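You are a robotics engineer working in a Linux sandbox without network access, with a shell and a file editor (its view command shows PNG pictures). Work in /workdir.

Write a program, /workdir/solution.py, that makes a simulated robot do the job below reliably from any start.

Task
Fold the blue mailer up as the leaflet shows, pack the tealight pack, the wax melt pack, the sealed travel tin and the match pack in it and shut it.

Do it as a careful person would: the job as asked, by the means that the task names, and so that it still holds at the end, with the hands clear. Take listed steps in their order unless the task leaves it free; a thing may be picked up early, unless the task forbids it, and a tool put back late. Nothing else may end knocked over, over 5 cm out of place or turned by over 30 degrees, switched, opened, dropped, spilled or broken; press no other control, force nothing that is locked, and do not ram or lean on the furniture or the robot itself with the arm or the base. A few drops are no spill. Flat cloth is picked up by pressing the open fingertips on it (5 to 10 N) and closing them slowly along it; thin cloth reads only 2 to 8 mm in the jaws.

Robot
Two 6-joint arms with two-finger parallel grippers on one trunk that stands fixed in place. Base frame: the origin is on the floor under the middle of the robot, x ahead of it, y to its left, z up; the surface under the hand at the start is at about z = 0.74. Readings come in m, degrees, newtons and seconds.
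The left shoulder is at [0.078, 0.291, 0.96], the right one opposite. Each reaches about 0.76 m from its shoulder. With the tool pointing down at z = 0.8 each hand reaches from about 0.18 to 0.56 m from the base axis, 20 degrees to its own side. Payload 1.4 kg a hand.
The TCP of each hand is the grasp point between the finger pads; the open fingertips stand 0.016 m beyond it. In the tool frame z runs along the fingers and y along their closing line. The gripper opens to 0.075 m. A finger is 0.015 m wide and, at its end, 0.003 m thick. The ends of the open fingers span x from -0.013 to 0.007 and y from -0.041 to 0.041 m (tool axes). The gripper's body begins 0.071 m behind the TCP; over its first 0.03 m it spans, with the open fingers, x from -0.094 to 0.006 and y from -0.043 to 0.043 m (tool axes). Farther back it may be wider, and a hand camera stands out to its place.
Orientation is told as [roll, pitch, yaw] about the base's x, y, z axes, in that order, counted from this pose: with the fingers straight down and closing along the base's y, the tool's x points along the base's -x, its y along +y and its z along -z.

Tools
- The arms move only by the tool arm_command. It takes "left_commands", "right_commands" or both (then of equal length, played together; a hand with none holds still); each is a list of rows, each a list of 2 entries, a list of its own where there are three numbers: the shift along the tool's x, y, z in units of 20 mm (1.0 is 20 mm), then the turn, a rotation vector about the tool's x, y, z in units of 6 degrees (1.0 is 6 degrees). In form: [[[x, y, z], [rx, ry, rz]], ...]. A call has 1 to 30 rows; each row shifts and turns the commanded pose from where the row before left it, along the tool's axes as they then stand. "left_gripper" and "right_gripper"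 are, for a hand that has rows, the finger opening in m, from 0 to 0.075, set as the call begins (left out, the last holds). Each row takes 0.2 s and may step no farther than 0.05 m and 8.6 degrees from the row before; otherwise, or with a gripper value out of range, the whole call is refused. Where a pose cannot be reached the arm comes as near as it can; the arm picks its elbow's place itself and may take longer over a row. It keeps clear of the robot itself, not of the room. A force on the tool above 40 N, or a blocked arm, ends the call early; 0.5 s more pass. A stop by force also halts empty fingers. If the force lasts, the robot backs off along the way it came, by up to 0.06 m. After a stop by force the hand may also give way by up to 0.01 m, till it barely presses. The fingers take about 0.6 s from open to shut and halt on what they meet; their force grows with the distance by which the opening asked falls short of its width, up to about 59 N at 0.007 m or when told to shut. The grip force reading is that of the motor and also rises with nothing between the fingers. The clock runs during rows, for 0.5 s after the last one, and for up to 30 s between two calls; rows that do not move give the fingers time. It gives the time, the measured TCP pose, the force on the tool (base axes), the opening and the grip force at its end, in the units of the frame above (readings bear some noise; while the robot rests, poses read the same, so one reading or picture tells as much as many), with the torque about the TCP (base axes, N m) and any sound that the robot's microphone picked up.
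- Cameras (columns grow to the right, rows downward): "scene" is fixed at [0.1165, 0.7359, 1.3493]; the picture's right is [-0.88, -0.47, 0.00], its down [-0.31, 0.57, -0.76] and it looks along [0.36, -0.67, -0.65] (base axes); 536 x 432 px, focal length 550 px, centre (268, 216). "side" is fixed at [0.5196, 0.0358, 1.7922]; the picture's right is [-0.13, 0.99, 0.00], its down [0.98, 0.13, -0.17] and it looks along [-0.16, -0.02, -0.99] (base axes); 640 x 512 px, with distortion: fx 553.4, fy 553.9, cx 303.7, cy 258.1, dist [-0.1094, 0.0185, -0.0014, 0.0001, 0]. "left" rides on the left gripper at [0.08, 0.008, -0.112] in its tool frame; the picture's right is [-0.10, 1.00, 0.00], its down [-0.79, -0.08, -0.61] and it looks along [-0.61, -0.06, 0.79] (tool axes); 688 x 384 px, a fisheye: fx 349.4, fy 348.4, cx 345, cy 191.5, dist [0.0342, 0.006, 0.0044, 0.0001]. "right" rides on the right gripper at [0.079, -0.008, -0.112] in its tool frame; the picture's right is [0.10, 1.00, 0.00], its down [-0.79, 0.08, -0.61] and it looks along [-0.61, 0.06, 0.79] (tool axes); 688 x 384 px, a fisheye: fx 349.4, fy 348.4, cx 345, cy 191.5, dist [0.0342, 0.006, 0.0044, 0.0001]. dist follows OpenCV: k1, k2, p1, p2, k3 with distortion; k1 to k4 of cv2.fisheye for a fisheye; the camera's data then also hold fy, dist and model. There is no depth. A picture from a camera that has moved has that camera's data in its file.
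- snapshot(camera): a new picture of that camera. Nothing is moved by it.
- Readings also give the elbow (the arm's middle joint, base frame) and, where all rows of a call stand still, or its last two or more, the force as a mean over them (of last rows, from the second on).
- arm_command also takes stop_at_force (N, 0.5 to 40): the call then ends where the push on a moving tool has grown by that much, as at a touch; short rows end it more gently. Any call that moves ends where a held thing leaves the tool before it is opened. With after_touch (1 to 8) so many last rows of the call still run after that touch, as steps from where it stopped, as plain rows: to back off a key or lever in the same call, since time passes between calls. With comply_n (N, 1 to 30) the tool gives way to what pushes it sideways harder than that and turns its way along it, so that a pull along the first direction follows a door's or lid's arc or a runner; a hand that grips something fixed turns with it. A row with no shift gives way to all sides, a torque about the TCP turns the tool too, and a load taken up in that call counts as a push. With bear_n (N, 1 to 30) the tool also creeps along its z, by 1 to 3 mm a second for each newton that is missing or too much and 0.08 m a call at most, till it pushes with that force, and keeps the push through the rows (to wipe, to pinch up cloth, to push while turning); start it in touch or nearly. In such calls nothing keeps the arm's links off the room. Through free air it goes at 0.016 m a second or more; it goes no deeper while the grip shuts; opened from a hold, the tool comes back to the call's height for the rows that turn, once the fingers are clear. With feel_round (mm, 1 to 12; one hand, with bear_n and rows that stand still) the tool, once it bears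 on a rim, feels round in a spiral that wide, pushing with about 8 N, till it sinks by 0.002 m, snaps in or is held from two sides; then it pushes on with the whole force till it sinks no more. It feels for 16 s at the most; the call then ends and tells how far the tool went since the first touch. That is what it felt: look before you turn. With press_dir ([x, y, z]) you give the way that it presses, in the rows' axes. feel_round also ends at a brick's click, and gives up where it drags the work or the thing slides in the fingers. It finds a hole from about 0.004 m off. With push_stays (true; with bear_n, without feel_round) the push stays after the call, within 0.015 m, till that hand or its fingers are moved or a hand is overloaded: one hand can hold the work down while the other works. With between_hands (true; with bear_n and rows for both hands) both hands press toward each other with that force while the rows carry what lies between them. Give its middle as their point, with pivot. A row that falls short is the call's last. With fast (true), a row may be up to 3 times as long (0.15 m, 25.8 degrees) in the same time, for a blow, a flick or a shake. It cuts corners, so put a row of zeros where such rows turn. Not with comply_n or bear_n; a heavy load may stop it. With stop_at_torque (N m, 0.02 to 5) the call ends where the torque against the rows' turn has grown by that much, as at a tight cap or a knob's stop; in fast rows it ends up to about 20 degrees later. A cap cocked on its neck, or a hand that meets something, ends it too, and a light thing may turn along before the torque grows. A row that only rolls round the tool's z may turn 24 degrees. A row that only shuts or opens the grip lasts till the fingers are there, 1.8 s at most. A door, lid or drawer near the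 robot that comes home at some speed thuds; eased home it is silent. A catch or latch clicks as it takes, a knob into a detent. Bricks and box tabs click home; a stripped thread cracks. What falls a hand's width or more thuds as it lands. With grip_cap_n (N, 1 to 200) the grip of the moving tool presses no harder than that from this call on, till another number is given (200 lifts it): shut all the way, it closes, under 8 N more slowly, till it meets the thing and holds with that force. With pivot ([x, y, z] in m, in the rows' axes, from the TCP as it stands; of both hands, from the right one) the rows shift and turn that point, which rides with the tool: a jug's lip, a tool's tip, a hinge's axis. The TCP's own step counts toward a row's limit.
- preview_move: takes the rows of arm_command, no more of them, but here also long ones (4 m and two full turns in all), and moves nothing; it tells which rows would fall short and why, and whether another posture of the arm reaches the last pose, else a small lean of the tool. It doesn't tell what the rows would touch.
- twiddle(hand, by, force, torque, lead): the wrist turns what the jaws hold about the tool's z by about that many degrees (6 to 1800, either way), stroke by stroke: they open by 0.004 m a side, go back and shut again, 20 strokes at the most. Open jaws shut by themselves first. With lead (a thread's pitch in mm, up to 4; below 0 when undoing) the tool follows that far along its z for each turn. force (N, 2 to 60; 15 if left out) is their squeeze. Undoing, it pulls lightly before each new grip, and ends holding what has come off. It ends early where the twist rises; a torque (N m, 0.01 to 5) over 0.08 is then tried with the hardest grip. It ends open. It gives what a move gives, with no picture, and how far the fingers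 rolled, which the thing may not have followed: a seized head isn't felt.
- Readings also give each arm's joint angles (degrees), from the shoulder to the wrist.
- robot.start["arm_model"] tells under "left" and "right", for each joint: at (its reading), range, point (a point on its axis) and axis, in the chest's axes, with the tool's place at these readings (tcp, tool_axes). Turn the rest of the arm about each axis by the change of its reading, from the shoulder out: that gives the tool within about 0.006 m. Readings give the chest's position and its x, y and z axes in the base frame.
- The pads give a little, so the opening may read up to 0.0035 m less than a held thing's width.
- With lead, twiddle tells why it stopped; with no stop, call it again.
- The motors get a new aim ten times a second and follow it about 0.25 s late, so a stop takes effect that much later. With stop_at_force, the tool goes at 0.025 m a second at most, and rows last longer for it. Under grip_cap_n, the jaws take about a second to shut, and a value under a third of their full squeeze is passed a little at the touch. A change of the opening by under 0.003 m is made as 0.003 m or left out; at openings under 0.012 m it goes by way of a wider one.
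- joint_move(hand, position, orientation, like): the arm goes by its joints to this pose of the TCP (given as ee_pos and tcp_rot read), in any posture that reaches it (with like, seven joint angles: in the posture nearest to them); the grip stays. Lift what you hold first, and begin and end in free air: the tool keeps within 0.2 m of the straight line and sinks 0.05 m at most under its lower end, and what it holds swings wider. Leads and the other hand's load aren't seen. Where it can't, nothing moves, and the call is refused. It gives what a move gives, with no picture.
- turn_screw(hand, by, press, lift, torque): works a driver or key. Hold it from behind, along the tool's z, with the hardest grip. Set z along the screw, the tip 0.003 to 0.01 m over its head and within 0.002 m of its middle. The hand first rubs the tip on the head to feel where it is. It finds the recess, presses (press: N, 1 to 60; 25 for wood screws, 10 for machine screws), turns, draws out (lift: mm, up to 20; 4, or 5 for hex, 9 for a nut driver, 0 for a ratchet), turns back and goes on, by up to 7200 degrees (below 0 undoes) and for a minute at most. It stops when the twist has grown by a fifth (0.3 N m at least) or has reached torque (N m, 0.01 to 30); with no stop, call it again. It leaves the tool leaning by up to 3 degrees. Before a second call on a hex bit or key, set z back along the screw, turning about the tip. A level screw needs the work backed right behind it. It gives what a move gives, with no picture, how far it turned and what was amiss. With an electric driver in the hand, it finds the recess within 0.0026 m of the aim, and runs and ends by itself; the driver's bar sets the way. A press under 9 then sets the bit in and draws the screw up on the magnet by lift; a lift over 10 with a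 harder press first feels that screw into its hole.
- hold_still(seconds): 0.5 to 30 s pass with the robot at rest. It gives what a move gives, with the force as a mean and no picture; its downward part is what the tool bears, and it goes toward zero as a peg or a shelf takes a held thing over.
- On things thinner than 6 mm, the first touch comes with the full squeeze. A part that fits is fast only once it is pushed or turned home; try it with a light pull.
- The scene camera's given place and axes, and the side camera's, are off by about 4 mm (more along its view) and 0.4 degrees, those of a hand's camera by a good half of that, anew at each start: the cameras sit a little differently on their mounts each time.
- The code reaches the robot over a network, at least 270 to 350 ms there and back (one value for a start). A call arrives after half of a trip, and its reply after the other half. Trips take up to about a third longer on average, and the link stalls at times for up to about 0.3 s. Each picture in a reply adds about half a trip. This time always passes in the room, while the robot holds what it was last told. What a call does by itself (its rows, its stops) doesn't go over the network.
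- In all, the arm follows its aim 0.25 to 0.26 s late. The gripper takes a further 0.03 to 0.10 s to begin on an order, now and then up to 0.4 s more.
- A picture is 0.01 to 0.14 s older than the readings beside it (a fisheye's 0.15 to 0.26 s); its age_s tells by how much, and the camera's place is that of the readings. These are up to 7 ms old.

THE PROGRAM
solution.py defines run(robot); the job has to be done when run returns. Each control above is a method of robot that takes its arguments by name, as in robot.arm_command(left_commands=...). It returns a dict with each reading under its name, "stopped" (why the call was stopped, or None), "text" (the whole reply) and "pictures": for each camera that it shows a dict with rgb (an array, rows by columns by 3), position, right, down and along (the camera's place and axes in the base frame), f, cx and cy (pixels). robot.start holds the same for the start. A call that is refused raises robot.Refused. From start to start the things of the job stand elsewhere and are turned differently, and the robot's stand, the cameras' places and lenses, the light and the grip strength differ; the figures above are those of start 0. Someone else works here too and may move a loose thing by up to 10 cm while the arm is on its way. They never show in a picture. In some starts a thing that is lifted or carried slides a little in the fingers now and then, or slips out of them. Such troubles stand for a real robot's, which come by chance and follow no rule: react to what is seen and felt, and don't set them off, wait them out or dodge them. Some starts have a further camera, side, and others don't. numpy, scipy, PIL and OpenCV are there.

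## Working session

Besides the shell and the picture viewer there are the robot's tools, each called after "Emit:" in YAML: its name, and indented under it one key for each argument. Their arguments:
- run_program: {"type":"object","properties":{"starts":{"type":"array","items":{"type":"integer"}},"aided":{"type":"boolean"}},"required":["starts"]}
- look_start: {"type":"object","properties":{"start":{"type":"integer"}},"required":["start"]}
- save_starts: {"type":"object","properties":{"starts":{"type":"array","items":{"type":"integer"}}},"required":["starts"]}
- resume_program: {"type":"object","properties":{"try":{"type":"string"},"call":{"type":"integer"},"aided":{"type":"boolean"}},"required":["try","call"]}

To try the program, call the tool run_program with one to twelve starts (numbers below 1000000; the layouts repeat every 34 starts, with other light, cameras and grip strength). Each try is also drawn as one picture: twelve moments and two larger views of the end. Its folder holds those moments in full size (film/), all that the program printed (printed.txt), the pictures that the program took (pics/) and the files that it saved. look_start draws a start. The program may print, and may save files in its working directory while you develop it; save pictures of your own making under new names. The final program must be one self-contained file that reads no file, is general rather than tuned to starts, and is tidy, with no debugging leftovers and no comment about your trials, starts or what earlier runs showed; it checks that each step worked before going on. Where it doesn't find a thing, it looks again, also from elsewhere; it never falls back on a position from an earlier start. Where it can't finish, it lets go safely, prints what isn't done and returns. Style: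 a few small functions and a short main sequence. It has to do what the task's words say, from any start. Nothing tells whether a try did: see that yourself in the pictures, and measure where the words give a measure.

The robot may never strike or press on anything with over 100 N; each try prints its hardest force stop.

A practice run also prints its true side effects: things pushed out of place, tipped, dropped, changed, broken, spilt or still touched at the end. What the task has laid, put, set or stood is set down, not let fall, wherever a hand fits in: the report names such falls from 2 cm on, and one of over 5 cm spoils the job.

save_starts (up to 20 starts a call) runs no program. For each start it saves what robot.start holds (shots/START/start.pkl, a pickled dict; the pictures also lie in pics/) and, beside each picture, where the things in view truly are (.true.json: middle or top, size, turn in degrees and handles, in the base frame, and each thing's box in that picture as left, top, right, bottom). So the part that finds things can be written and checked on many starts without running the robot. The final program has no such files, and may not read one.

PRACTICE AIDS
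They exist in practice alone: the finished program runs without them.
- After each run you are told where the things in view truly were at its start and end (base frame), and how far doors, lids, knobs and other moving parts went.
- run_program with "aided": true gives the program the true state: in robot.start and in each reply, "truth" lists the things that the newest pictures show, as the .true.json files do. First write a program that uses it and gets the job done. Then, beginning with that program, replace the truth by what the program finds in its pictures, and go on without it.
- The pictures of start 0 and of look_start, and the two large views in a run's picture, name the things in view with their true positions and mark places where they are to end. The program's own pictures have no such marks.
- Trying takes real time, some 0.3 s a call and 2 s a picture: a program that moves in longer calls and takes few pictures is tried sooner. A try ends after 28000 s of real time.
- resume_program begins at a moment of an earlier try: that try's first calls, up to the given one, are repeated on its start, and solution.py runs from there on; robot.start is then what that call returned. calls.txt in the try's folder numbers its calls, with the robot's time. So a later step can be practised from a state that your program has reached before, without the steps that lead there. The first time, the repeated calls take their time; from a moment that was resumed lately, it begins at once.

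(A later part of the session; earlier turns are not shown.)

```bash
cd /workdir && cat src/items.py src/turn.py src/walls.py
```

```text
from fold import *

SIDE = {'tealight pack': 'L', 'wax melt pack': 'L', TIN: 'R', 'match pack': 'R'}
LOOKOUTS = (0.29, 0.28, 2), (0.45, 0.27, -5), (0.33, 0.42, 4), (0.26, 0.16, 14), (0.5, 0.4, -14), (0.42, 0.1, -10)
SOFT_GRIP = 12


def note_items(job, views, names, limit=0.04):
    """Notes where those of the items lie that show clearly. Gives their names."""
    pics, seen = [view(job.belief.x) for _, view in views], []
    for name in names:
        fits = [fit for pic in pics for fit in find_item(pic, name, job.items.get(name))]
        if fits and min(fit[0] for fit in fits) < limit:
            job.items[name] = min(fits, key=lambda fit: fit[0])[1]
            seen.append(name)
    return seen


def seek_items(job, names):
    """Looks for the items from one lookout after another."""
    missing = list(names)
    for x, y, pitch in LOOKOUTS:
        sides = sorted({SIDE[name] for name in missing})
        goals = {s: pose([x, -SIGN[s] * y, 0.93], turn(Y, pitch) @ DOWN) for s in sides}
        if job.clearances(goals.values()).min() < 0.025:
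            continue
        job.fly(goals, 75)
        for side in sides:
            seen = note_items(job, [job.rig.view(NAME[side])], [name for name in missing if SIDE[name] == side])
            missing = [name for name in missing if name not in seen]
        if not missing:
            return
    seen = note_items(job, [job.rig.view(camera) for camera in (*job.rig.fixed, 'left', 'right')], missing, 0.07)
    if len(seen) < len(missing):
        raise Failed('the %s is nowhere to be seen' % next(name for name in missing if name not in seen))


def grasp_of(job, name, place, upright=False, margin=0.005):
    """The plainest pose, with the width between the jaws, in which a hand can close round an item; or None."""
    side, (length, width, _) = SIDE[name], ITEMS[name]
    skews = (0, 30, -30, 60, -60, 90) if name == TIN else (0,) if upright else (0, 15, -15, 28, -28) + (90, 75, 105) * (length < 60)
    leans = [(0, 0)] if upright else [(a, b) for a in (0, -12, 12, -24, 24, -36, -45) for b in (0, -9, 9)]
    options = [(skew, *lean) for skew in skews for lean in leans]
    options.sort(key=lambda o: abs(o[1]) + 3 * abs(o[2]) + (name != TIN) * 1.5 * min(abs(o[0]), 10 + abs(o[0] - 90)))
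    for skew, lean, tilt in options:
        spin = (SIGN[side] * np.degrees(place[2] * (name != TIN)) + 30 * (name == TIN) + skew + 60) % 180 - 60
        R = turn(Z, SIGN[side] * spin) @ turn(Y, lean) @ turn(X, tilt) @ DOWN
        T = pose(np.array([*place[:2], TABLE + 0.011 + 0.0004 * abs(tilt)]) - 0.008 * R[:, 2], R)
        way = T, T @ pose(-0.07 * Z)
        if job.room.admits(T) and all(map(job.rig.hands[side].reaches, way)) and job.clearances(way).min() > margin:
            return T, length if skew > 60 else width / np.cos(np.radians(skew * (name != TIN)))


def come_over(job, name, upright):
    """Brings a hand over an item till its camera shows it lying under the jaws. Gives the grasp."""
    side = SIDE[name]
    for _ in range(6):
        before = job.items[name]
        grasp = grasp_of(job, name, before, upright)
        if grasp is None:
            return None
        job.fly({side: grasp[0] @ pose(-0.07 * Z)}, 75)
        if not note_items(job, [job.rig.view(NAME[side])], [name], 0.05):
            seek_items(job, [name])
        elif np.linalg.norm(job.items[name][:2] - before[:2]) < 0.02:
            return grasp_of(job, name, job.items[name], upright)
    raise Failed('the %s does not come into view under the hand' % name)


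def pick(job, name, upright=False):
    """Takes an item with a light grip. Gives its pose in the hand, or None if it is not held."""
    side, grasp = SIDE[name], come_over(job, name, upright)
    if grasp is None:
        return None
    T, width = grasp
    job.rig.move(**{side: [T @ pose(-0.03 * Z), T]}, grip={side: min(75, width + 26)}, step=0.015, wait=1)
    job.rig.move(**{side: T}, grip={side: 0}, grip_cap_n=SOFT_GRIP, wait=7)
    held = np.linalg.inv(job.rig.hands[side].true()) @ lying(job.items[name])
    held[1, 3] = -0.0105 * held[1, 2]
    if holds(job, name):
        return held
    job.rig.move(**{side: T}, grip={side: 75}, grip_cap_n=200, wait=2)
    job.rig.move(**{side: T @ pose(-0.07 * Z)})


def holds(job, name):
    return ITEMS[name][1] - 6 < job.rig.hands[SIDE[name]].opening() < 62


def set_down(job, name, T):
    """Lowers the held item till it stands, and opens the jaws a little."""
    side = SIDE[name]
    job.rig.move(**{side: [raised(T, 8), (T, -2.5 * Z, T[:3, 3])]}, step=0.008, wait=1)
    job.rig.move(**{side: T}, grip={side: min(75, max(job.rig.hands[side].opening(), ITEMS[name][1] - 2) + 9)}, grip_cap_n=200, wait=3)


def footprint(name, place):
    return apply(lying(place), item_points(name))[::2, :2]


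def gap(points, others):
    return np.linalg.norm(points[:, None] - others[None], axis=2).min()


def free_spots(job, name, busy):
    """Places for an item, clear of the busy points and of the other items, the handiest first."""
    room, side = job.room, -SIGN[SIDE[name]]
    edge = room.left if side > 0 else room.right
    others = np.vstack([footprint(other, place) for other, place in job.items.items() if other != name])
    spots = [np.array([x, edge - side * inward, yaw]) for x in np.arange(max(0.27, room.near + 0.045), 0.6, 0.02)
             for inward in np.arange(0, 0.16, 0.02) for yaw in (0, 0.5, -0.5, 1.0, -1.0, 1.57)]
    for spot in sorted(spots, key=lambda p: np.hypot(p[0] - 0.43, p[1] - side * 0.33) + 0.02 * abs(p[2])):
        outline = footprint(name, spot)
        if gap(outline, others) > 0.035 and not in_the_way(outline, busy) and grasp_of(job, name, spot, True, 0.03):
            yield spot


def in_the_way(outline, busy):
    return (np.linalg.norm(outline[:, None] - busy[None, :, :2], axis=2) < busy[:, 2]).any()


def put_aside(job, name, busy):
    """Moves an item to a free spot on its side of the table."""
    side = SIDE[name]
    if next(free_spots(job, name, busy), None) is None:
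        return
    held = pick(job, name)
    if held is None:
        return
    hand = job.rig.hands[side]
    start = hand.true()
    goals = (lying(spot + [0, 0, half]) @ np.linalg.inv(held) for spot in free_spots(job, name, busy) for half in (0, np.pi))
    goal = next((T for T in goals if -60 < spin_of(side, T) < 120 and hand.reaches(T) and hand.reaches(raised(T, 40))), start)
    job.rig.move(**{side: raised(start, 40)})
    job.fly({side: raised(goal, 40)})
    if holds(job, name):
        job.items[name] = place_of(goal @ held)
        set_down(job, name, goal)
    job.rig.move(**{side: goal @ pose(-0.07 * Z)}, grip_cap_n=200)
    job.rig.send({}, grip={side: 75}, wait=2)
    if not note_items(job, [job.rig.view(NAME[side])], [name], 0.05):
        seek_items(job, [name])


def spin_of(side, T):
    """How far a hand's camera is turned from the robot toward that hand's own side."""
    return SIGN[side] * np.degrees(np.arctan2(-T[0, 1], T[1, 1]))


def place_of(T):
    return np.array([T[0, 3], T[1, 3], np.arctan2(T[1, 0], T[0, 0])])


def clear_table(job, busy):
    """Puts aside the items that lie in the way; busy holds discs (x, y, radius)."""
    for _ in range(3):
        for name in sorted(ITEMS, key=lambda name: -abs(job.items[name][1])):
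            if in_the_way(footprint(name, job.items[name]), busy):
                put_aside(job, name, busy)
                job.park(SIDE[name])
from items import *

SHOULDER = {'L': np.array([0.078, 0.291, TABLE]), 'R': np.array([0.078, -0.291, TABLE])}
POSTURES = (0, 0.06, 0.87, 0, 0, 0), (0.06, 0, 0.84, 30, -15, -20), (-0.03, 0.12, 0.83, 40, 0, 20), \
    (0.03, 0.02, 0.85, 10, -25, 60), (-0.04, 0, 0.86, 0, 5, 90), (0.05, 0.12, 0.82, 15, -10, 40)
NEARER, FACING = np.array([0.392, 0, -np.pi / 2]), np.array([0.42, 0, -np.pi / 2])
EAR_FRONT, EAR_BACK, TUCK_SIDE, NOTCH = ((150, -64), (1, -1)), ((150, 64), (1, 1)), ((84, 231), (4, 3)), ((0, -111), (0, -1))


class Room:
    """Where there is room to work, judged from how the things lie at the start."""

    def __init__(self, place, items):
        rim, spots = apply(lying(place), RIM_POINT), np.array(list(items.values()))
        self.near, self.far = min(rim[:, 0].min(), spots[:, 0].min() - 0.02), rim[:, 0].max() + 0.008
        self.left, self.right = max(0.305, spots[:, 1].max()), min(-0.305, spots[:, 1].min())
        lid_left = np.cos(place[2]) > 0
        self.sideways = np.array([min(0.39, self.far - 0.219), -0.06 if lid_left else 0.06, np.radians(-8 if lid_left else -172)])

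    def admits(self, T):
        """Whether a hand at T keeps off the slope of the leaflet's stand."""
        x, y, z = apply(T, HULL).T
        return ((x < self.far - 0.005 + 0.58 * (z - TABLE)) | (abs(y) > 0.33)).all()


def seek_mailer(job):
    for x, y in ((0.28, 0.33), (0.25, 0.15), (0.3, 0.45)):
        job.rig.move(**{s: pose([x, -SIGN[s] * y, 0.95], turn(Z, SIGN[s] * 100 * y) @ DOWN) for s in 'LR'}, grip=dict(L=75, R=75), **TRAVEL)
        views = [job.rig.view(camera) for camera in (*job.rig.fixed, 'left', 'right')]
        place = find_mailer([view(job.belief.x) for _, view in views], {})
        if place is not None:
            job.belief.reset('place', place, (0.015, 0.015, 0.06))
            job.belief.update(views[:-2])
            return
    raise Failed('the mailer is nowhere to be seen')


def calibrate(job, side):
    """Learns an arm's errors from pictures of the flat blank."""
    hand, s = job.rig.hands[side], -SIGN[side]
    x, y, _ = job.belief.get('place')
    for dx, dy, z, lean, pitch, spin in POSTURES:
        T = pose([np.clip(x, 0.38, 0.45) + dx, np.clip(y, -0.07, 0.07) + s * dy, z], turn(X, -s * lean) @ turn(Y, pitch) @ turn(Z, -s * spin) @ DOWN)
        if hand.reaches(T):
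            job.rig.move(**{side: T}, wait=1, **TRAVEL)
            pic = job.rig.robot.snapshot(camera=hand.name)['pictures'][hand.name]
            shift = None if hand.shift.any() else hand.tip_shift(pic)
            hand.shift = hand.shift if shift is None else shift
            job.belief.update([(hand.name, hand.view(pic))], (24, 12, 6, 3, 2))
    job.rig.move(**{side: PARK[side]}, **TRAVEL)


def survey(job):
    seek_mailer(job)
    for side in 'LR':
        calibrate(job, side)
    seek_items(job, ITEMS)
    job.room = Room(job.belief.get('place'), job.items)


def route(job, goal):
    """Places on the mailer's way to goal that keep it off the leaflet's stand."""
    start = job.belief.get('place')
    change = goal - start
    change[2] = (change[2] + np.pi) % (2 * np.pi) - np.pi
    rim = carried(frames_of(np.eye(4), job.belief.angles())[RIM_PANEL], RIM_POINT)
    way = [start + s * change for s in np.linspace(0, 1, 2 + int(max(abs(change / (0.015, 0.015, 0.08)))))]
    return [start] + [place - X * max(0, apply(lying(place), rim[rim[:, 2] < 0.06])[:, 0].max() - job.room.far) for place in way[1:]]


def work_space(job, turning=False):
    """Discs (x, y, radius) that the mailer and the fingers will sweep."""
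    room = job.room
    discs = [(*FACING[:2], 0.2)] + [(FACING[0] + dx, dy, 0.06) for dx in (-0.05, 0.03) for dy in (-0.21, 0.21)]
    if turning:
        way = route(job, room.sideways)
        discs += [(*p[:2], 0.008) for place in way[1:] for p in apply(lying(place), RIM_POINT[::2])]
        discs += [(*place[:2], 0.19) for place in way] + [(*apply(lying(room.sideways), (0, 0.27, 0))[:2], 0.06)]
        swing = np.linspace(room.sideways, NEARER, 10)
        discs += [(*apply(lying(place), (x, y, 0))[:2], 0.04) for place in swing for x in (-0.195, 0.195) for y in (-0.04, 0.04)]
    return np.array(discs)


def finger_at(side, P):
    """A hand with its closed fingertips at P, leant as the reach asks."""
    out = (P - SHOULDER[side]) * (1, 1, 0)
    R = turn(np.cross(Z, out), -np.interp(np.linalg.norm(out), (0.4, 0.62), (0, 40))) @ turn(Z, SIGN[side] * 80) @ DOWN
    return pose(P - R @ TIP, R)


def nook_pairs(place):
    """Pairs of opposite inside corners of the blank, as (point, way out) for the left and the right hand."""
    for first, second in ((EAR_FRONT, EAR_BACK), (EAR_FRONT, TUCK_SIDE), (NOTCH, TUCK_SIDE)):
        for s in (1, -1):
            pair = [(np.array([side * x, y, 0]) / 1000, unit([side * u, v, 0])) for side, ((x, y), (u, v)) in ((s, first), (-s, second))]
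            yield dict(zip('RL', sorted(pair, key=lambda nook: apply(lying(place), nook[0])[1])))


def leads(job, nooks, way):
    """How many places of the way the fingertips can lead the blank through in these corners."""
    for k, place in enumerate(way):
        tips = {side: apply(lying(place), nooks[side][0]) for side in 'LR'}
        if tips['L'][1] < tips['R'][1] + 0.08 or not all(
                P[0] > job.room.near + 0.005 and job.rig.hands[side].reaches(finger_at(side, P)) for side, P in tips.items()):
            return k
    return len(way)


def lead_blank(job, nooks, goal):
    """Sets a fingertip in each of two corners of the blank and leads it over the table toward goal."""
    def tips(place, out=0.0, up=0.0):
        return {side: apply(lying(place), point + out * way_out + up * Z) for side, (point, way_out) in nooks.items()}

    def spots(place, out=0.0, up=0.0, squeeze=0.0, down=0.0, coming=None):
        at = tips(place, out, up)
        drag = {side: 0 if coming is None else 0.6 * down * unit(P - tips(coming)[side]) for side, P in at.items()}
        return {side: (finger_at(side, P), squeeze * unit(at[OTHER[side]] - P) - down * Z + drag[side], P) for side, P in at.items()}

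    def go(stages, **options):
        job.rig.move(**{side: [stage[side] for stage in stages] for side in 'LR'}, **options)
    before = job.belief.get('place')
    go([spots(before, 0.014, 0.06)], grip=dict(L=0, R=0), **TRAVEL)
    job.look(0.006)
    way = route(job, goal)
    way = way[:leads(job, nooks, way)]
    if len(way) > 1:
        go([spots(way[0], 0.014, 0.02), spots(way[0], 0.014), spots(way[0], 0.012, 0, 0, 4), spots(way[0], 0, 0, 3.5, 4)], step=0.01)
        for k in range(0, len(way) - 1, 4):
            end = way[k:k + 5][-1]
            go([spots(place, 0, 0, 3, 3.5, coming) for coming, place in zip(way[k:], way[k + 1:k + 5])], step=0.01)
            if max(np.linalg.norm(apply(job.rig.hands[side].true(), TIP) - P) for side, P in tips(end).items()) > 0.03:
                break
        go([spots(end, 0.003, 0, 0, 2), spots(end, 0.012, 0.006), spots(end, 0.014, 0.06)], step=0.015)
        job.belief.reset('place', end, (0.008, 0.008, 0.06))
        job.look()


def turn_blank(job):
    """Lays the flat blank with its lid to one side, where both hands can get at its walls."""
    goal = job.room.sideways
    for _ in range(9):
        way = route(job, goal)
        if (abs(way[-1] - way[0]) < (0.014, 0.02, 0.1)).all():
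            return
        lead_blank(job, max(nook_pairs(way[0]), key=lambda nooks: leads(job, nooks, way)), goal)
    raise Failed('the blank does not turn')


def lay_out(job):
    clear_table(job, work_space(job, True))
    turn_blank(job)
from turn import *


def crack_lid(job, push):
    """Lifts the flat lid by a finger's friction on the tuck flap's edge, till its crease keeps a slight bend."""
    arc = Arc(job, 'lid', (0, 283, 1), aim(-90, 0, 14), panel='tuck', pad=14, tuck=6)
    edge = np.array([0, 283.0, 0])
    job.work([job.spot(edge + (0, 12, 50), arc.axes, arc.pad)], grip=28, **TRAVEL)
    job.hold((0, 100), aim(-90, -5, -12))
    job.work([job.spot(edge + out * Y, arc.axes, arc.pad, (0, -inward, -down)) for out, inward, down in ((10, 0, 0), (9, 0, 4), (0, 1, 4), (0, push, 3))], step=0.008)
    job.work([arc.spot(a, min(a / 20, 1) * 1.2, push) for a in (6, 12, 18, 24, 30)], step=0.008, wait=1)
    job.work([arc.spot(18, 1, push - 1), arc.spot(8, 0, push / 2), arc.spot(6), arc.spot(6, shift=(0, 25, 10))], step=0.008)
    job.let_go(30)
    job.expect(5, lid=7, tuck=2)
    job.look()


def lid_gapes(job):
    return job.on_panel('tuck', (0, 283, 0))[2] > 10


def push_back_wall(job):
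    """Slides the closed fingers in under the lid and pushes the back wall over."""
    job.hold((0, -24), aim(-90, -5, -52), 9, above=30)
    rod, bend = aim(-90, 0, 45), job.angle('lid')
    job.work([job.spot((0, y, z), rod) for y, z in ((313, 28), (293, 3), (273, 3), (265, 33))], grip=0, step=0.015)
    way = [(10, 'tuck', 271, 10), (30, 'tuck', 271, 15), (50, 'tuck', 268, 18), (62, 'lid', 215, 15), (72, 'lid', 160, 9)]
    job.work([Arc(job, 'back', (0, y, -2), aim(-90, 0, 50), panel, lid=bend + give, tuck=3).spot(a, 120 / (y - 59)) for a, panel, y, give in way], step=0.015)
    arc = Arc(job, 'back', (0, 106, -2), lambda a: aim(-90, 0, np.interp(a, (100, 150), (50, 35))))
    for _ in range(3):
        job.work([arc.spot(64, 0.5), arc.spot(80, 2.5)], step=0.015)
        if np.hypot(*job.feel(job.worker)[0][1:] - (59, 0)) < 66:
            break
    else:
        raise Failed('the finger does not get down to the back wall')
    job.sweep(arc, 80, 150, 3, stride=18)
    job.rig.pause(6)
    job.work([arc.spot(a, max(0, (a - 100) / 10)) for a in (135, 120, 100, 85)] + [job.spot((0, 200, 70), rod)], step=0.015)
    job.let_go(30)
    job.help([job.spot((30, -190, 70), aim(-90, 0, -40))], **TRAVEL)
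    job.expect(25, back=80)
    job.expect(8, lid=-5, bearL=-12, bearR=-12)
    job.look(0.006)


def lid_side(job):
    """The hand on whose side the lid lies while the mailer stands sideways."""
    return 'L' if np.cos(job.room.sideways[2]) > 0 else 'R'


def raise_back(job):
    job.sides(lid_side(job), -SIGN[lid_side(job)])
    for push in (7, 9, 6, 11):
        if not lid_gapes(job):
            crack_lid(job, push)
    if not lid_gapes(job):
        raise Failed('the lid does not lift')
    push_back_wall(job)
    if job.angle('back') < 60:
        raise Failed('the back wall does not stand')


def tipped(job, degrees, above=0):
    """A hand that straddles the tuck flap while the mailer is tipped about its back crease."""
    crease = np.array([0, 59.0, 0])
    point = crease + turn(X, -degrees) @ (job.on_panel('tuck', (0, 255, 1)) + above * Z - crease)
    return job.spot(point, turn(X, -degrees * 0.6) @ aim(-90, -40, 0))


def slip_under_front(job, rod):
    """Tips the mailer backward by its lid, lays the closed fingers under the front wall and lowers it onto them."""
    job.help([job.spot((0, 170, 260), aim(-90, -40, 10)), tipped(job, 0, 60)], grip=45, **TRAVEL)
    job.help([tipped(job, a) for a in (0, 10, 20, 30, 40)], step=0.015)
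    job.work([job.spot((68, y, z), rod) for y, z in ((-149, 43), (-129, 3), (-92, 3))], grip=0, deg=8)
    job.help([tipped(job, a) for a in (30, 20, 10, 6)] + [tipped(job, 6, 60)], step=0.015)
    job.help([job.spot((-40, 40, 265), aim(-90, -35, 0)), job.spot((-50, 0, 200), aim(-105, -25, -5))], grip=0, **TRAVEL)
    job.expect(10, front=20)
    job.doubt(8, 'back', 'lid')


def raise_front(job):
    job.sides(OTHER[lid_side(job)], -SIGN[lid_side(job)])
    rod = aim(-90, 0, -45)
    slip_under_front(job, rod)
    job.hold((-20, 22), aim(-105, -12, -6), 18, above=90)
    if job.angle('front') < 6:
        raise Failed('the finger is not under the front wall')
    arc = Arc(job, 'front', (68, -105, -2), lambda a: aim(-90, np.interp(a, (20, 80), (0, 16)), np.interp(a, (100, 150), (-45, -42))))
    job.sweep(arc, 20, 130, 5, stride=30)
    job.sweep(arc, 130, 147, 6, 2)
    job.work([arc.spot(a, max(0, (a - 100) / 10)) for a in (135, 120, 100, 85)] + [job.spot((60, -170, 70), rod)], step=0.015)
    job.let_go(90)
    job.expect(25, front=80)
    job.expect(8, fearL=-8, fearR=-8)
    job.look()
    if job.angle('front') < 60:
        raise Failed('the front wall does not stand')


def carry(job, goal):
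    """Drags the pinched mailer to a new place."""
    T, _, P = job.holding
    way = route(job, goal)
    moves = [lying(place) @ np.linalg.inv(job.belief.place()) for place in way]
    job.holding = moves[-1] @ T, np.zeros(3), apply(moves[-1], P)
    job.help([raised(move @ T, 8) for move in moves] + [job.holding], step=0.015)
    job.belief.reset('place', way[-1], (0.006, 0.006, 0.05))


def face_robot(job):
    """Sets the mailer in the middle with its front wall toward the robot, unless it stands so."""
    if (abs(route(job, NEARER)[-1] - job.belief.get('place')) < (0.015, 0.015, 0.05)).all():
        return
    job.park(job.worker)
    grasps = [((x, -58, 36 if job.packed else 25), aim(-90, out, back)) for x, out, back in ((-30, -20, 0), (-10, -8, 0), (-45, -30, 0), (-45, -30, 10), (0, 0, 0))]
    job.pinch(*next((g for g in grasps if job.rig.hands[job.helper].reaches(job.spot(*g)[0])), grasps[0]))
    carry(job, NEARER)
    job.let_go(60, grip=40)
    if not job.latched:
        job.expect(8, front=82)
    job.look()
```

```bash
cd /workdir && cat src/sides.py src/pack.py src/lid.py; cat tools/lg.sh tools/ed.py tools/dry.py
```

```text
from walls import *

GRASP = (-50, -58, 25), aim(-90, -30, 0)


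def stand_by(job, side):
    s = 1 if side == job.worker else -1
    job.rig.move(**{side: job.spot((170 * s, -40, 110), aim(60 * s, 30 * s, 0))}, **TRAVEL)


def hand_over(job, worker):
    """Sets one hand to work, while the other holds the mailer down by its front wall."""
    if job.holding and job.worker == worker:
        return
    if job.holding:
        job.let_go(70, grip=40)
    job.sides(worker)
    stand_by(job, worker)
    job.pinch(*GRASP)
    job.bear(10)


def fold_ear(job, ear):
    if ear == 'fear':
        arc, start, end = Arc(job, ear, (132, -72, -5), aim(90, 32, 0)), -25, 158
    else:
        lean = (0, 30, 90), (43, 40, 36), (-10, -30, -20)
        arc, start, end = Arc(job, ear, (134, 74, -5), lambda a: aim(*(np.interp(a, (10, 60, 100), v) for v in lean)), back=86), -50, 170
    job.work([arc.spot(start, shift=(45, 0, 50)), arc.spot(start)], grip=0, **TRAVEL)
    job.sweep(arc, start, 145, 2, stride=60)
    job.work([arc.spot(end, 2.5)], step=0.008)
    job.rig.pause(2.5)
    job.work([arc.spot(a) for a in (120, 90, 60)] + [arc.spot(60, shift=(45, 0, 50))], step=0.02)
    job.expect(25, **{ear: 92})
    job.look()


def fold_ears(job):
    face_robot(job)
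    for worker in (job.worker, job.helper):
        for ear in ('bear', 'fear'):
            for _ in range(2):
                if job.belief.angles()[ear + worker] < 55:
                    hand_over(job, worker)
                    fold_ear(job, ear)
            if job.belief.angles()[ear + worker] < 55:
                raise Failed('an ear does not stay in')


def right_back(job):
    """Stands the back wall upright, with the open jaws astride the wing's root."""
    def jaws(x, y, push=0.0):
        return job.spot((x, y, 80), turn(X, -10) @ aim(92, 56, 0), (0, -37.5), -push * Y)
    astride = job.on_panel('wing', (98, 165, 0))[1] + 35
    job.work([jaws(150, astride), jaws(98, astride)], grip=75, **TRAVEL)
    job.work([jaws(98, 78), jaws(98, job.on_panel('wing', (98, 140, -1), back=92)[1], 1.5)], step=0.008, wait=4)
    job.work([jaws(98, 85), jaws(160, 85)], step=0.015)
    job.expect(4, back=86)
    job.doubt(4, 'lid')
    job.look()


def side_spot(job, x, z, lean, pad=0, force=(0, 0)):
    return job.spot((x, -15, z), aim(0, lean, np.interp(lean, (0, 30, 45), (-28, -25, 0))), pad, (force[0], 0, force[1]))


def roll_side(job):
    """Lifts a side flap from below, and rolls it over the ears between the open jaws."""
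    def under(outer, roll, reach, lean, pad, force):
        return side_spot(job, *job.on_panel('inner', (reach, 0, -2), outer=outer, top=roll, inner=roll)[::2], lean, pad, force)
    job.work([side_spot(job, 265, 50, 45)], grip=0, **TRAVEL)
    job.heel(12)
    job.rig.move(**{job.worker: [side_spot(job, x, 10, 45) for x in (240, 185)]})
    job.bear(16)
    job.work([under(20, 4, 192, 45, 0, (-2, 1.5)), under(40, 7, 192, 45, 0, (-2, 1.5))], step=0.015)
    job.expect(8, outer=40, top=8, inner=7)
    job.look(0.005)
    stages = (55, 10, 194, 42, (-2, 1)), (80, 14, 194, 35, (-2, 0)), (90, 25, 192, 30, (-2, -1)), (90, 37, 190, 28, (-1, -2))
    job.work([under(*stage, 23, force) for *stage, force in stages], grip=46, step=0.015)
    job.work([side_spot(job, *stage, 23, (0, -3)) for stage in ((55, 63, 28), (53, 50, 15), (52, 38, 5), (52, 30, 0))], step=0.008)
    job.expect(8, outer=90, top=68, inner=100)


def latch_side(job):
    """Squeezes the double wall shut and pushes it down till its tabs click into the base. Tells whether they did."""
    clicks = job.rig.clicks
    job.work([side_spot(job, 79, 24, 0, 0, (0, -2))], grip=32, step=0.004)
    job.work([side_spot(job, 80, 14, 0, 0, (0, -4))], step=0.006)
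    job.work([side_spot(job, 88, 12, 0)], grip=0, wait=4)
    for opening, down in ((7, 18), (8, 18), (8, 22), (9, 22), (6, 26)):
        if job.rig.clicks < clicks + 2:
            job.work([side_spot(job, 90, 14, 0)], grip=14, wait=1)
            job.work([side_spot(job, 90, 14, 0)], grip=opening, wait=2)
            job.work([side_spot(job, 90, 12, 0, 0, (0, -down))], step=0.008, wait=1)
            job.work([side_spot(job, 90, 12, 0)], step=0.008)
    job.work([side_spot(job, 90, 12, 0)], grip=35, wait=2)
    job.work([side_spot(job, 90, 80, 0), side_spot(job, 120, 110, 10)])
    return job.rig.clicks >= clicks + 2


def fold_sides(job):
    for worker in (job.worker, job.helper):
        if worker in job.latched:
            continue
        hand_over(job, worker)
        if not job.latched:
            carry(job, FACING)
            job.bear(10)
            job.look()
            right_back(job)
        if job.angle('top') + job.angle('inner') < 150:
            roll_side(job)
        else:
            job.work([side_spot(job, 75, z, 0) for z in (90, 45)], grip=46, step=0.015)
        if not latch_side(job):
            raise Failed('a side wall does not click home')
        job.latched.add(worker)
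        job.expect(1, outer=90, top=80, inner=99, fear=90, bear=90, front=90, back=89)
        job.look()
    if job.holding:
        carry(job, NEARER)
        job.let_go(70, grip=40)
        job.look()
from sides import *

BERTHS = {'tealight pack': (31, -19, 4), 'wax melt pack': (33, 31, -15), TIN: (44, -18, 4), 'match pack': (42, 33, -15)}


def in_mailer(job, name):
    """Whether the hand's camera shows the item's colour on the mailer's floor."""
    pic = job.rig.view(NAME[SIDE[name]])[1](job.belief.x)
    floor = np.array([(x, y, 15) for x in range(-76, 77, 4) for y in range(-52, 57, 4)]) / 1000
    return sample(item_mask(pic['rgb'], name), project(pic, apply(job.belief.place(), floor))[None]).sum() > 20


def gate(job, height):
    return job.spot((175, -35, height), aim(90, 0, -8))


def lower_into_mailer(job, name):
    """Lowers the held item near the middle, then takes it to its berth with the hand leant away from the wall."""
    x, y, lean = BERTHS[name]
    for _ in range(3):
        job.work([job.spot((x - 14, y * 0.4, 85), aim(90, 0, -8))])
        job.look(0.006, (NAME[job.worker], 'scene'))
        job.work([job.spot((x - 14, y * 0.4, 34), aim(90, 0, min(lean, 0)))], step=0.012)
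        if job.feel(job.worker)[0][2] < 46:
            floor = 6 + ITEMS[name][1] / 2 * np.sin(np.radians(abs(lean)))
            job.work([job.spot((x, y, floor + 22), aim(90, 0, lean))], step=0.008)
            set_down(job, name, job.spot((x, y, floor), aim(90, 0, lean))[0])
            job.work([job.spot((x, y * 0.7, 45), aim(90, 0, lean)), job.spot((x, y * 0.4, 85), aim(90, 0, -8))], step=0.012)
            return
        x -= 8
    raise Failed('the %s catches on a wall' % name)


def pack_item(job, name):
    if pick(job, name, upright=True) is None:
        if grasp_of(job, name, job.items[name], True) is None:
            put_aside(job, name, work_space(job))
        return False
    job.work([raised(job.rig.hands[job.worker].true(), 40)])
    job.fly({job.worker: gate(job, 45)[0]})
    job.work([gate(job, 85)])
    if holds(job, name):
        lower_into_mailer(job, name)
    job.rig.send({}, grip={job.worker: 75}, wait=2, grip_cap_n=200)
    done = in_mailer(job, name)
    job.work([gate(job, 85)], **TRAVEL)
    if not done:
        seek_items(job, [name])
    return done


def pack_items(job):
    face_robot(job)
    for name in ITEMS:
        job.sides(SIDE[name])
        for _ in range(4):
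            if name not in job.packed:
                job.park(job.helper)
                if pack_item(job, name):
                    job.packed.add(name)
                    job.items[name] = job.belief.get('place')
        if name not in job.packed:
            raise Failed('the %s does not get into the mailer' % name)
    job.park()
    job.look(0.008)
from pack import *

SIDE_ON = 70


def clamp_lid(job):
    """The helping hand takes the lid and its flat wing from the side."""
    axes = aim(-90, -SIDE_ON, 0)
    job.help([job.spot(job.on_panel('lid', (-67, 150, 1)) - 85 * axes[:, 2], axes)], grip=50, **TRAVEL)
    job.look(0.008)
    job.help([job.spot(job.on_panel('lid', (-67, 150, 1)), axes)])
    job.expect(lid=0)
    job.holding, job.braced = job.spot(job.on_panel('lid', (-67, 150, 1)), axes), True
    job.help([job.holding], grip=0, wait=3)
    job.bear(7)


def swing(job, arc, force, end, stride=20):
    """Sweeps a flap of the lid round with the front finger."""
    job.work([arc.spot(-38, shift=(60, -10, 5))], grip=62, **TRAVEL)
    job.look()
    job.work([arc.spot(-38), arc.spot(-20)])
    job.sweep(arc, -15, end, force, stride=stride)


def release(job, arc, start, rest):
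    job.work([arc.spot(start)], grip=62, wait=1)
    job.work([arc.spot(a) for a in np.linspace(start, rest - 12, 4)[1:]] + [arc.spot(rest - 12, shift=-70 * arc.axes[:, 2])], step=0.015)
    job.expect(10, **{arc.crease: rest})
    job.look()


def fold_tuck(job):
    arc = Arc(job, 'tuck', (35, 270, -1), aim(90, 58, 0), pad=(6, 31))
    swing(job, arc, 5, 110, 15)
    release(job, arc, 100, 62)


def fold_wing(job):
    """Sweeps a wing round and squeezes it onto the lid."""
    arc = Arc(job, 'wing', (118, 164, -2), aim(90, SIDE_ON, 0), pad=31)
    swing(job, arc, 3.5, 130)
    job.work([job.spot(arc.at(132) * (1, 0, 1) + (0, 57, 0), arc.axes)], grip=0, wait=3)
    release(job, arc, 135, 90)


def take_tuck(job):
    """The working hand takes the tuck flap, and the hand that held the lid becomes the worker."""
    clamp, job.holding = job.holding and job.holding[0], None
    job.sides(job.helper)
    axes = turn(X, job.angle('tuck')) @ aim(-90, -40, 0)
    point = job.on_panel('tuck', (15, 250, 1))
    job.help([job.spot(point - 70 * axes[:, 2] - side * X, axes) for side in (100, 0)], grip=36, **TRAVEL)
    job.help([job.spot(point, axes)], step=0.015)
    job.help([job.spot(point, axes)], grip=0, wait=3)
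    if clamp is not None:
        job.work([clamp], grip=62, wait=2)
        job.work([clamp @ pose(-0.085 * Z)])
    job.holding = job.spot(point, axes)
    job.bear(7)


def let_tuck_go(job):
    T, job.holding, job.braced = job.holding[0], None, False
    job.help([T], step=0.012)
    job.help([T], grip=36, wait=2)
    job.help([T @ pose(-0.07 * Z), job.spot((-200, -40, 170), aim(-60, -30, 0))], deg=8)


def fold_flaps(job):
    """Folds the tuck flap and one wing while the other, flat wing is held; then that wing, while the tuck flap is held."""
    face_robot(job)
    job.sides('R')
    if job.angle('tuck') < 45 or job.angle('wing') < 80:
        clamp_lid(job)
        if job.angle('tuck') < 45:
            fold_tuck(job)
        fold_wing(job)
    take_tuck(job)
    fold_wing(job)
    let_tuck_go(job)
    if job.angle('tuck') < 40 or min(job.belief.angles()['wing' + side] for side in 'LR') < 80:
        raise Failed('a flap of the lid does not stay folded')


def steady(job):
    """Lays the helping hand's closed fingers across a side wall's ridge, and presses the mailer down by it."""
    point, axes = np.array([-78, -46, 60.0]), aim(0, -SIDE_ON, 0)
    job.doubt(6, 'lid', 'tuck')
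    job.hover(point + (-45, 0, 30), axes, 0)
    job.holding = job.spot(point, axes, force=-7 * Z)
    job.help([job.spot(point + 12 * Z, axes), job.holding], step=0.012)
    return [job.spot(point + way, axes) for way in ((0, 0, 3), (-25, 0, 8), (-90, 0, 30))]


def bring_lid_down(job):
    """Brings the lid down with its tuck flap wedged between the open jaws, then presses it home."""
    axes, opening = aim(90, 35, 0), 45

    def wedge(lid, tuck, back=0, down=0, above=0):
        front = job.on_panel('tuck', (0, 268, -1), lid=lid, tuck=tuck)
        return job.spot(front + above * Z, turn(X, max(0, lid + tuck / 2 - 90)) @ axes, (4, opening / 2), (0, back, -down))

    def top(lid, down=0, above=0):
        return job.spot(job.on_panel('lid', (0, 195, -1), lid=lid) + above * Z, axes, (4, -32), -down * Z)
    job.work([job.spot((190, -20, 190), aim(90, 40, 0))], grip=opening, **TRAVEL)
    way_off = steady(job)
    job.look(0.002)
    lid, tuck = job.angle('lid'), job.angle('tuck')
    job.work([job.spot((150, 30, 235), aim(90, 45, 0)), wedge(lid, tuck, above=28)], **TRAVEL)
    job.work([wedge(lid, tuck, above=10), wedge(lid, tuck, 0, 1), wedge(max(lid + 5, 3), 85, 0, 4), wedge(max(lid + 8, 15), 108, 1.5, 5)], step=0.008)
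    job.work([wedge(30, 110, 1, 4.5), wedge(42, 110, 0, 3.5)], step=0.006)
    job.holding = None
    job.help(way_off, step=0.015)
    for stage in ((56, 110, 0, 3), (64, 110, 0, 3), (71, 108, 0, 3)):
        job.work([wedge(*stage)], step=0.006)
    job.work([top(72, 3)], grip=64, step=0.008)
    job.work([top(80, 3), top(90, 4), top(90, 12)], step=0.008, wait=10)
    job.work([top(90), top(80), top(60), top(60, 0, 80)], step=0.008)


def shut_lid(job):
    job.sides('L')
    bring_lid_down(job)
    job.expect(25, lid=70)
    job.expect(15, tuck=80, wingL=90, wingR=90)
    job.park()
    job.look(0.015, ('left', 'right', *job.rig.fixed))
    if job.angle('lid') < 80:
        raise Failed('the lid does not stay shut')
#!/bin/bash
# lg.sh RUN.START [from-step] [grep-pattern]: the log without the holder's part
r=${1%%.*}; s=${1#*.}; f=$(ls -d /workdir/runs/$(printf %03d $((10#$r)))_start$s)/log.txt
awk -v k="===== ${2:-}" 'index($0,k){f=1} f' $f | grep -E "${3:-.}" | sed -E 's/^ *([0-9]+)\.[0-9] /\1 /; s/  +/ /g; s/; the commanded pose is now the measured one//; s/ at [-0-9]+ [-0-9]+ [-0-9]+ err/ err/; s/ [0-9.]+s$//; s/ [a-z_]+\// /' | cut -c1-${W:-170}
def sub(f,*pairs):
    f='/workdir/src/'+f+'.py' if '/' not in f else f; s=open(f).read()
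    for a,b in zip(pairs[::2],pairs[1::2]):
        assert s.count(a)==1,(f,a,s.count(a)); s=s.replace(a,b)
    open(f,'w').write(s)
"""Dry run of the steps with ideal arms: prints clearances per move.  usage: from dry import *; job=make(x,y,yaw,**angles); step(job)"""
import sys; sys.path.insert(0,'/workdir/tools')
from model import *
import inspect, fold, items, pack
from lid import *
SHOW=[]
def commanded(h,sp):
    T=sp[0]; K=KIN[h]; q,m=K.ik(T); tau=K.jac(q)[1].T@sum(np.r_[F,np.cross(P-T[:3,3],F)] for F,P in zip(sp[1::2],sp[2::2])); s=tau/SPRING
    return K.fk(q+(1+FLEX)*s/max(1,np.degrees(abs(s).max())/13))[0], np.degrees(abs(s).max())
def bodygap(P):
    v=np.vstack([v for n,v in P if n not in('upper','fore')]); a,b=v[:,0]-.16,v[:,2]-.875
    return round(1000*np.where((a>0)|(b>0),np.hypot(np.maximum(a,0),np.maximum(b,0)),np.maximum(a,b)).min())
def stand(x,y,a): return ('stand',apply(lying([x,y,np.radians(a)]),np.array([[h*.5+d,w,h*.866] for h in (0,.3) for w in (-.207,.207) for d in (0,.01)])))
STANDS=[stand(.591,.103,12),stand(.591,-.103,-12),stand(.6,-.055,-10),stand(.6,.055,10)]
class DryHand:
    def __init__(s,h,T): s.h=h; s.kin=KIN[h]; s.sp=(T,np.zeros(3),T[:3,3]); s.w=75; s.name=NAME[h]; s.item=0
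    def true(s): return s.sp[0]
    def push(s): return s.sp[1]
    def opening(s): return max(s.w,s.item)
    reaches=Hand.reaches
class Dry:
    def __init__(s,x,y,yaw,**ang):
        s.belief=Belief(); s.belief.reset('place',[x,y,np.radians(yaw)],0.001); s.on=True; s.quiet=False; s.worst={}; s.n=0; s.draw=set(); s.views=((0,35),(90,5),(0,89)); s.clicks=0; s.fixed=[]
        for k,v in ang.items(): s.belief.reset(k,v,1)
        s.hands={h:DryHand(h,PARK[h]) for h in 'LR'}
    def mailer(s): return mailer_parts(s.belief.place(),s.belief.angles())
    def move(s,grip=None,**o):
        paths={h:o[h] if isinstance(o[h],list) else [o[h]] for h in 'LR' if h in o}
        paths={h:[a if isinstance(a,tuple) else (a,np.zeros(3),a[:3,3]) for a in p] for h,p in paths.items()}
        for h,w in (grip or {}).items(): s.hands[h].w=w
        s.n+=1; worst={}
        fr=[f for f in inspect.stack()[1:] if f.function not in('work','help','hold','let_go','sweep','pinch','bear','heel','go')][0]
        if fr.function=='latch_side': s.clicks+=0.6
        def note(k,v,tag=''):
            if k not in worst or v<worst[k][0]: worst[k]=(v,tag)
        for i in range(max([len(p) for p in paths.values()]+[0])):
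            A={h:s.hands[h].sp for h in 'LR'}; B={h:paths[h][min(i,len(paths[h])-1)] if h in paths else A[h] for h in 'LR'}
            g=[apart(A[h][0],B[h][0]) for h in 'LR']; k=int(max(1,*[np.ceil(max(d/0.03,a/20)) for d,a in g]))
            for j in range(k):
                t=(j+1)/k
                for h in 'LR': s.hands[h].sp=(blend(A[h][0],B[h][0],t),A[h][1]*(1-t)+B[h][1]*t,A[h][2]*(1-t)+B[h][2]*t,*B[h][3:])
                if not s.on: continue
                G=s.mailer(); P={};C={}
                for h in 'LR':
                    H=s.hands[h]; w=H.opening()/1000; P[h],q,m=arm_parts(h,H.sp[0],w); C[h]=P[h]
                    if np.abs(H.sp[1]).max()>0:
                        c,sprung=commanded(h,H.sp); C[h],q,m2=arm_parts(h,c,w); m=min(m,m2); note(h+' spring',-round(sprung))
                    if h in paths:
                        note(h+' ik',round(m),'@%d'%i); note(h+' body',bodygap(C[h])); note(h+' low',*lowest(P[h]))
                        for d,a,b in clearance(P[h],STANDS,0.03)[:1]: note(h+' stand',d,a+'@%d'%i)
                    for d,a,b in ([] if s.quiet else clearance(P[h],G,0.012)):
                        if h in paths: note(h+' '+b+(':f' if a[:2] in('f+','f-') else ':'+a),d,'@%d'%i)
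                for nm,Q in (('LR',P),('cmdLR',C)):
                    for d,a,b in clearance(Q["L"],Q["R"],0.05)[:1]: note(nm,d,a+'/'+b+'@%d'%i)
        lim={'ik':15,'body':30,'low':28,'spring':-9}
        o=' '.join('%s=%s%s'%(k,v,t and '('+t+')') for k,(v,t) in sorted(worst.items()) if v<lim.get(k[2:],99))
        if s.quiet:
            for k,(v,t) in worst.items():
                k=k.split()[-1]
                if k in('ik','body','cmdLR','stand') and v<s.worst.get((fr.function,k),(99,))[0]: s.worst[fr.function,k]=(v,fr.lineno)
        elif s.on: print('%2d %s:%d'%(s.n,fr.function,fr.lineno),o)
        if s.n in s.draw: s.show()
        if -s.n in s.draw: s.show(True)
    def report(s,lim=dict(ik=8,body=12,cmdLR=22,stand=12)):
        return ' '.join('%s:%d.%s=%d'%(f,l,k,v) for (f,k),(v,l) in s.worst.items() if v<lim[k])
    def send(s,paths,grip=None,**o):
        for h,w in (grip or {}).items(): s.hands[h].w=w
    def view(s,c): return None
    def pause(s,t): pass
    def show(s,cmd=False):
        G=[(s.mailer(),(230,150,70))]+[(arm_parts(h,commanded(h,s.hands[h].sp)[0] if cmd else s.hands[h].sp[0],s.hands[h].opening()/1000)[0],c) for h,c in (('L',(90,200,90)),('R',(90,90,230)))]
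        SHOW.extend(render(G,v,s.belief.place()[:3,3]+[0,0,0.1],1100) for v in s.views)
def _look(job,*a,**k):
    if job.angle('lid')==7: job.expect(lid=9)
Job.look=_look
items.note_items=lambda job,views,names,*a:list(names)
def _holds(job,name): job.rig.hands[SIDE[name]].item=ITEMS[name][1]; return True
def _in(job,name): job.rig.hands[SIDE[name]].item=0; return True
items.holds=pack.holds=_holds; pack.in_mailer=_in
def make(x,y,yaw,far=0.7,**ang):
    job=Job(Dry(x,y,yaw,**ang)); job.items=dict(zip(ITEMS,map(np.array,([.43,.31,0],[.53,.31,1.57],[.43,-.31,0],[.33,-.3,0.5]))))
    job.room=Room(np.array([x,y,np.radians(yaw)]),job.items); job.room.far=far; return job
def out(cols=3,sc=0.8):
    if SHOW: mont(SHOW,cols,'/workdir/view/a.png',sc)
```

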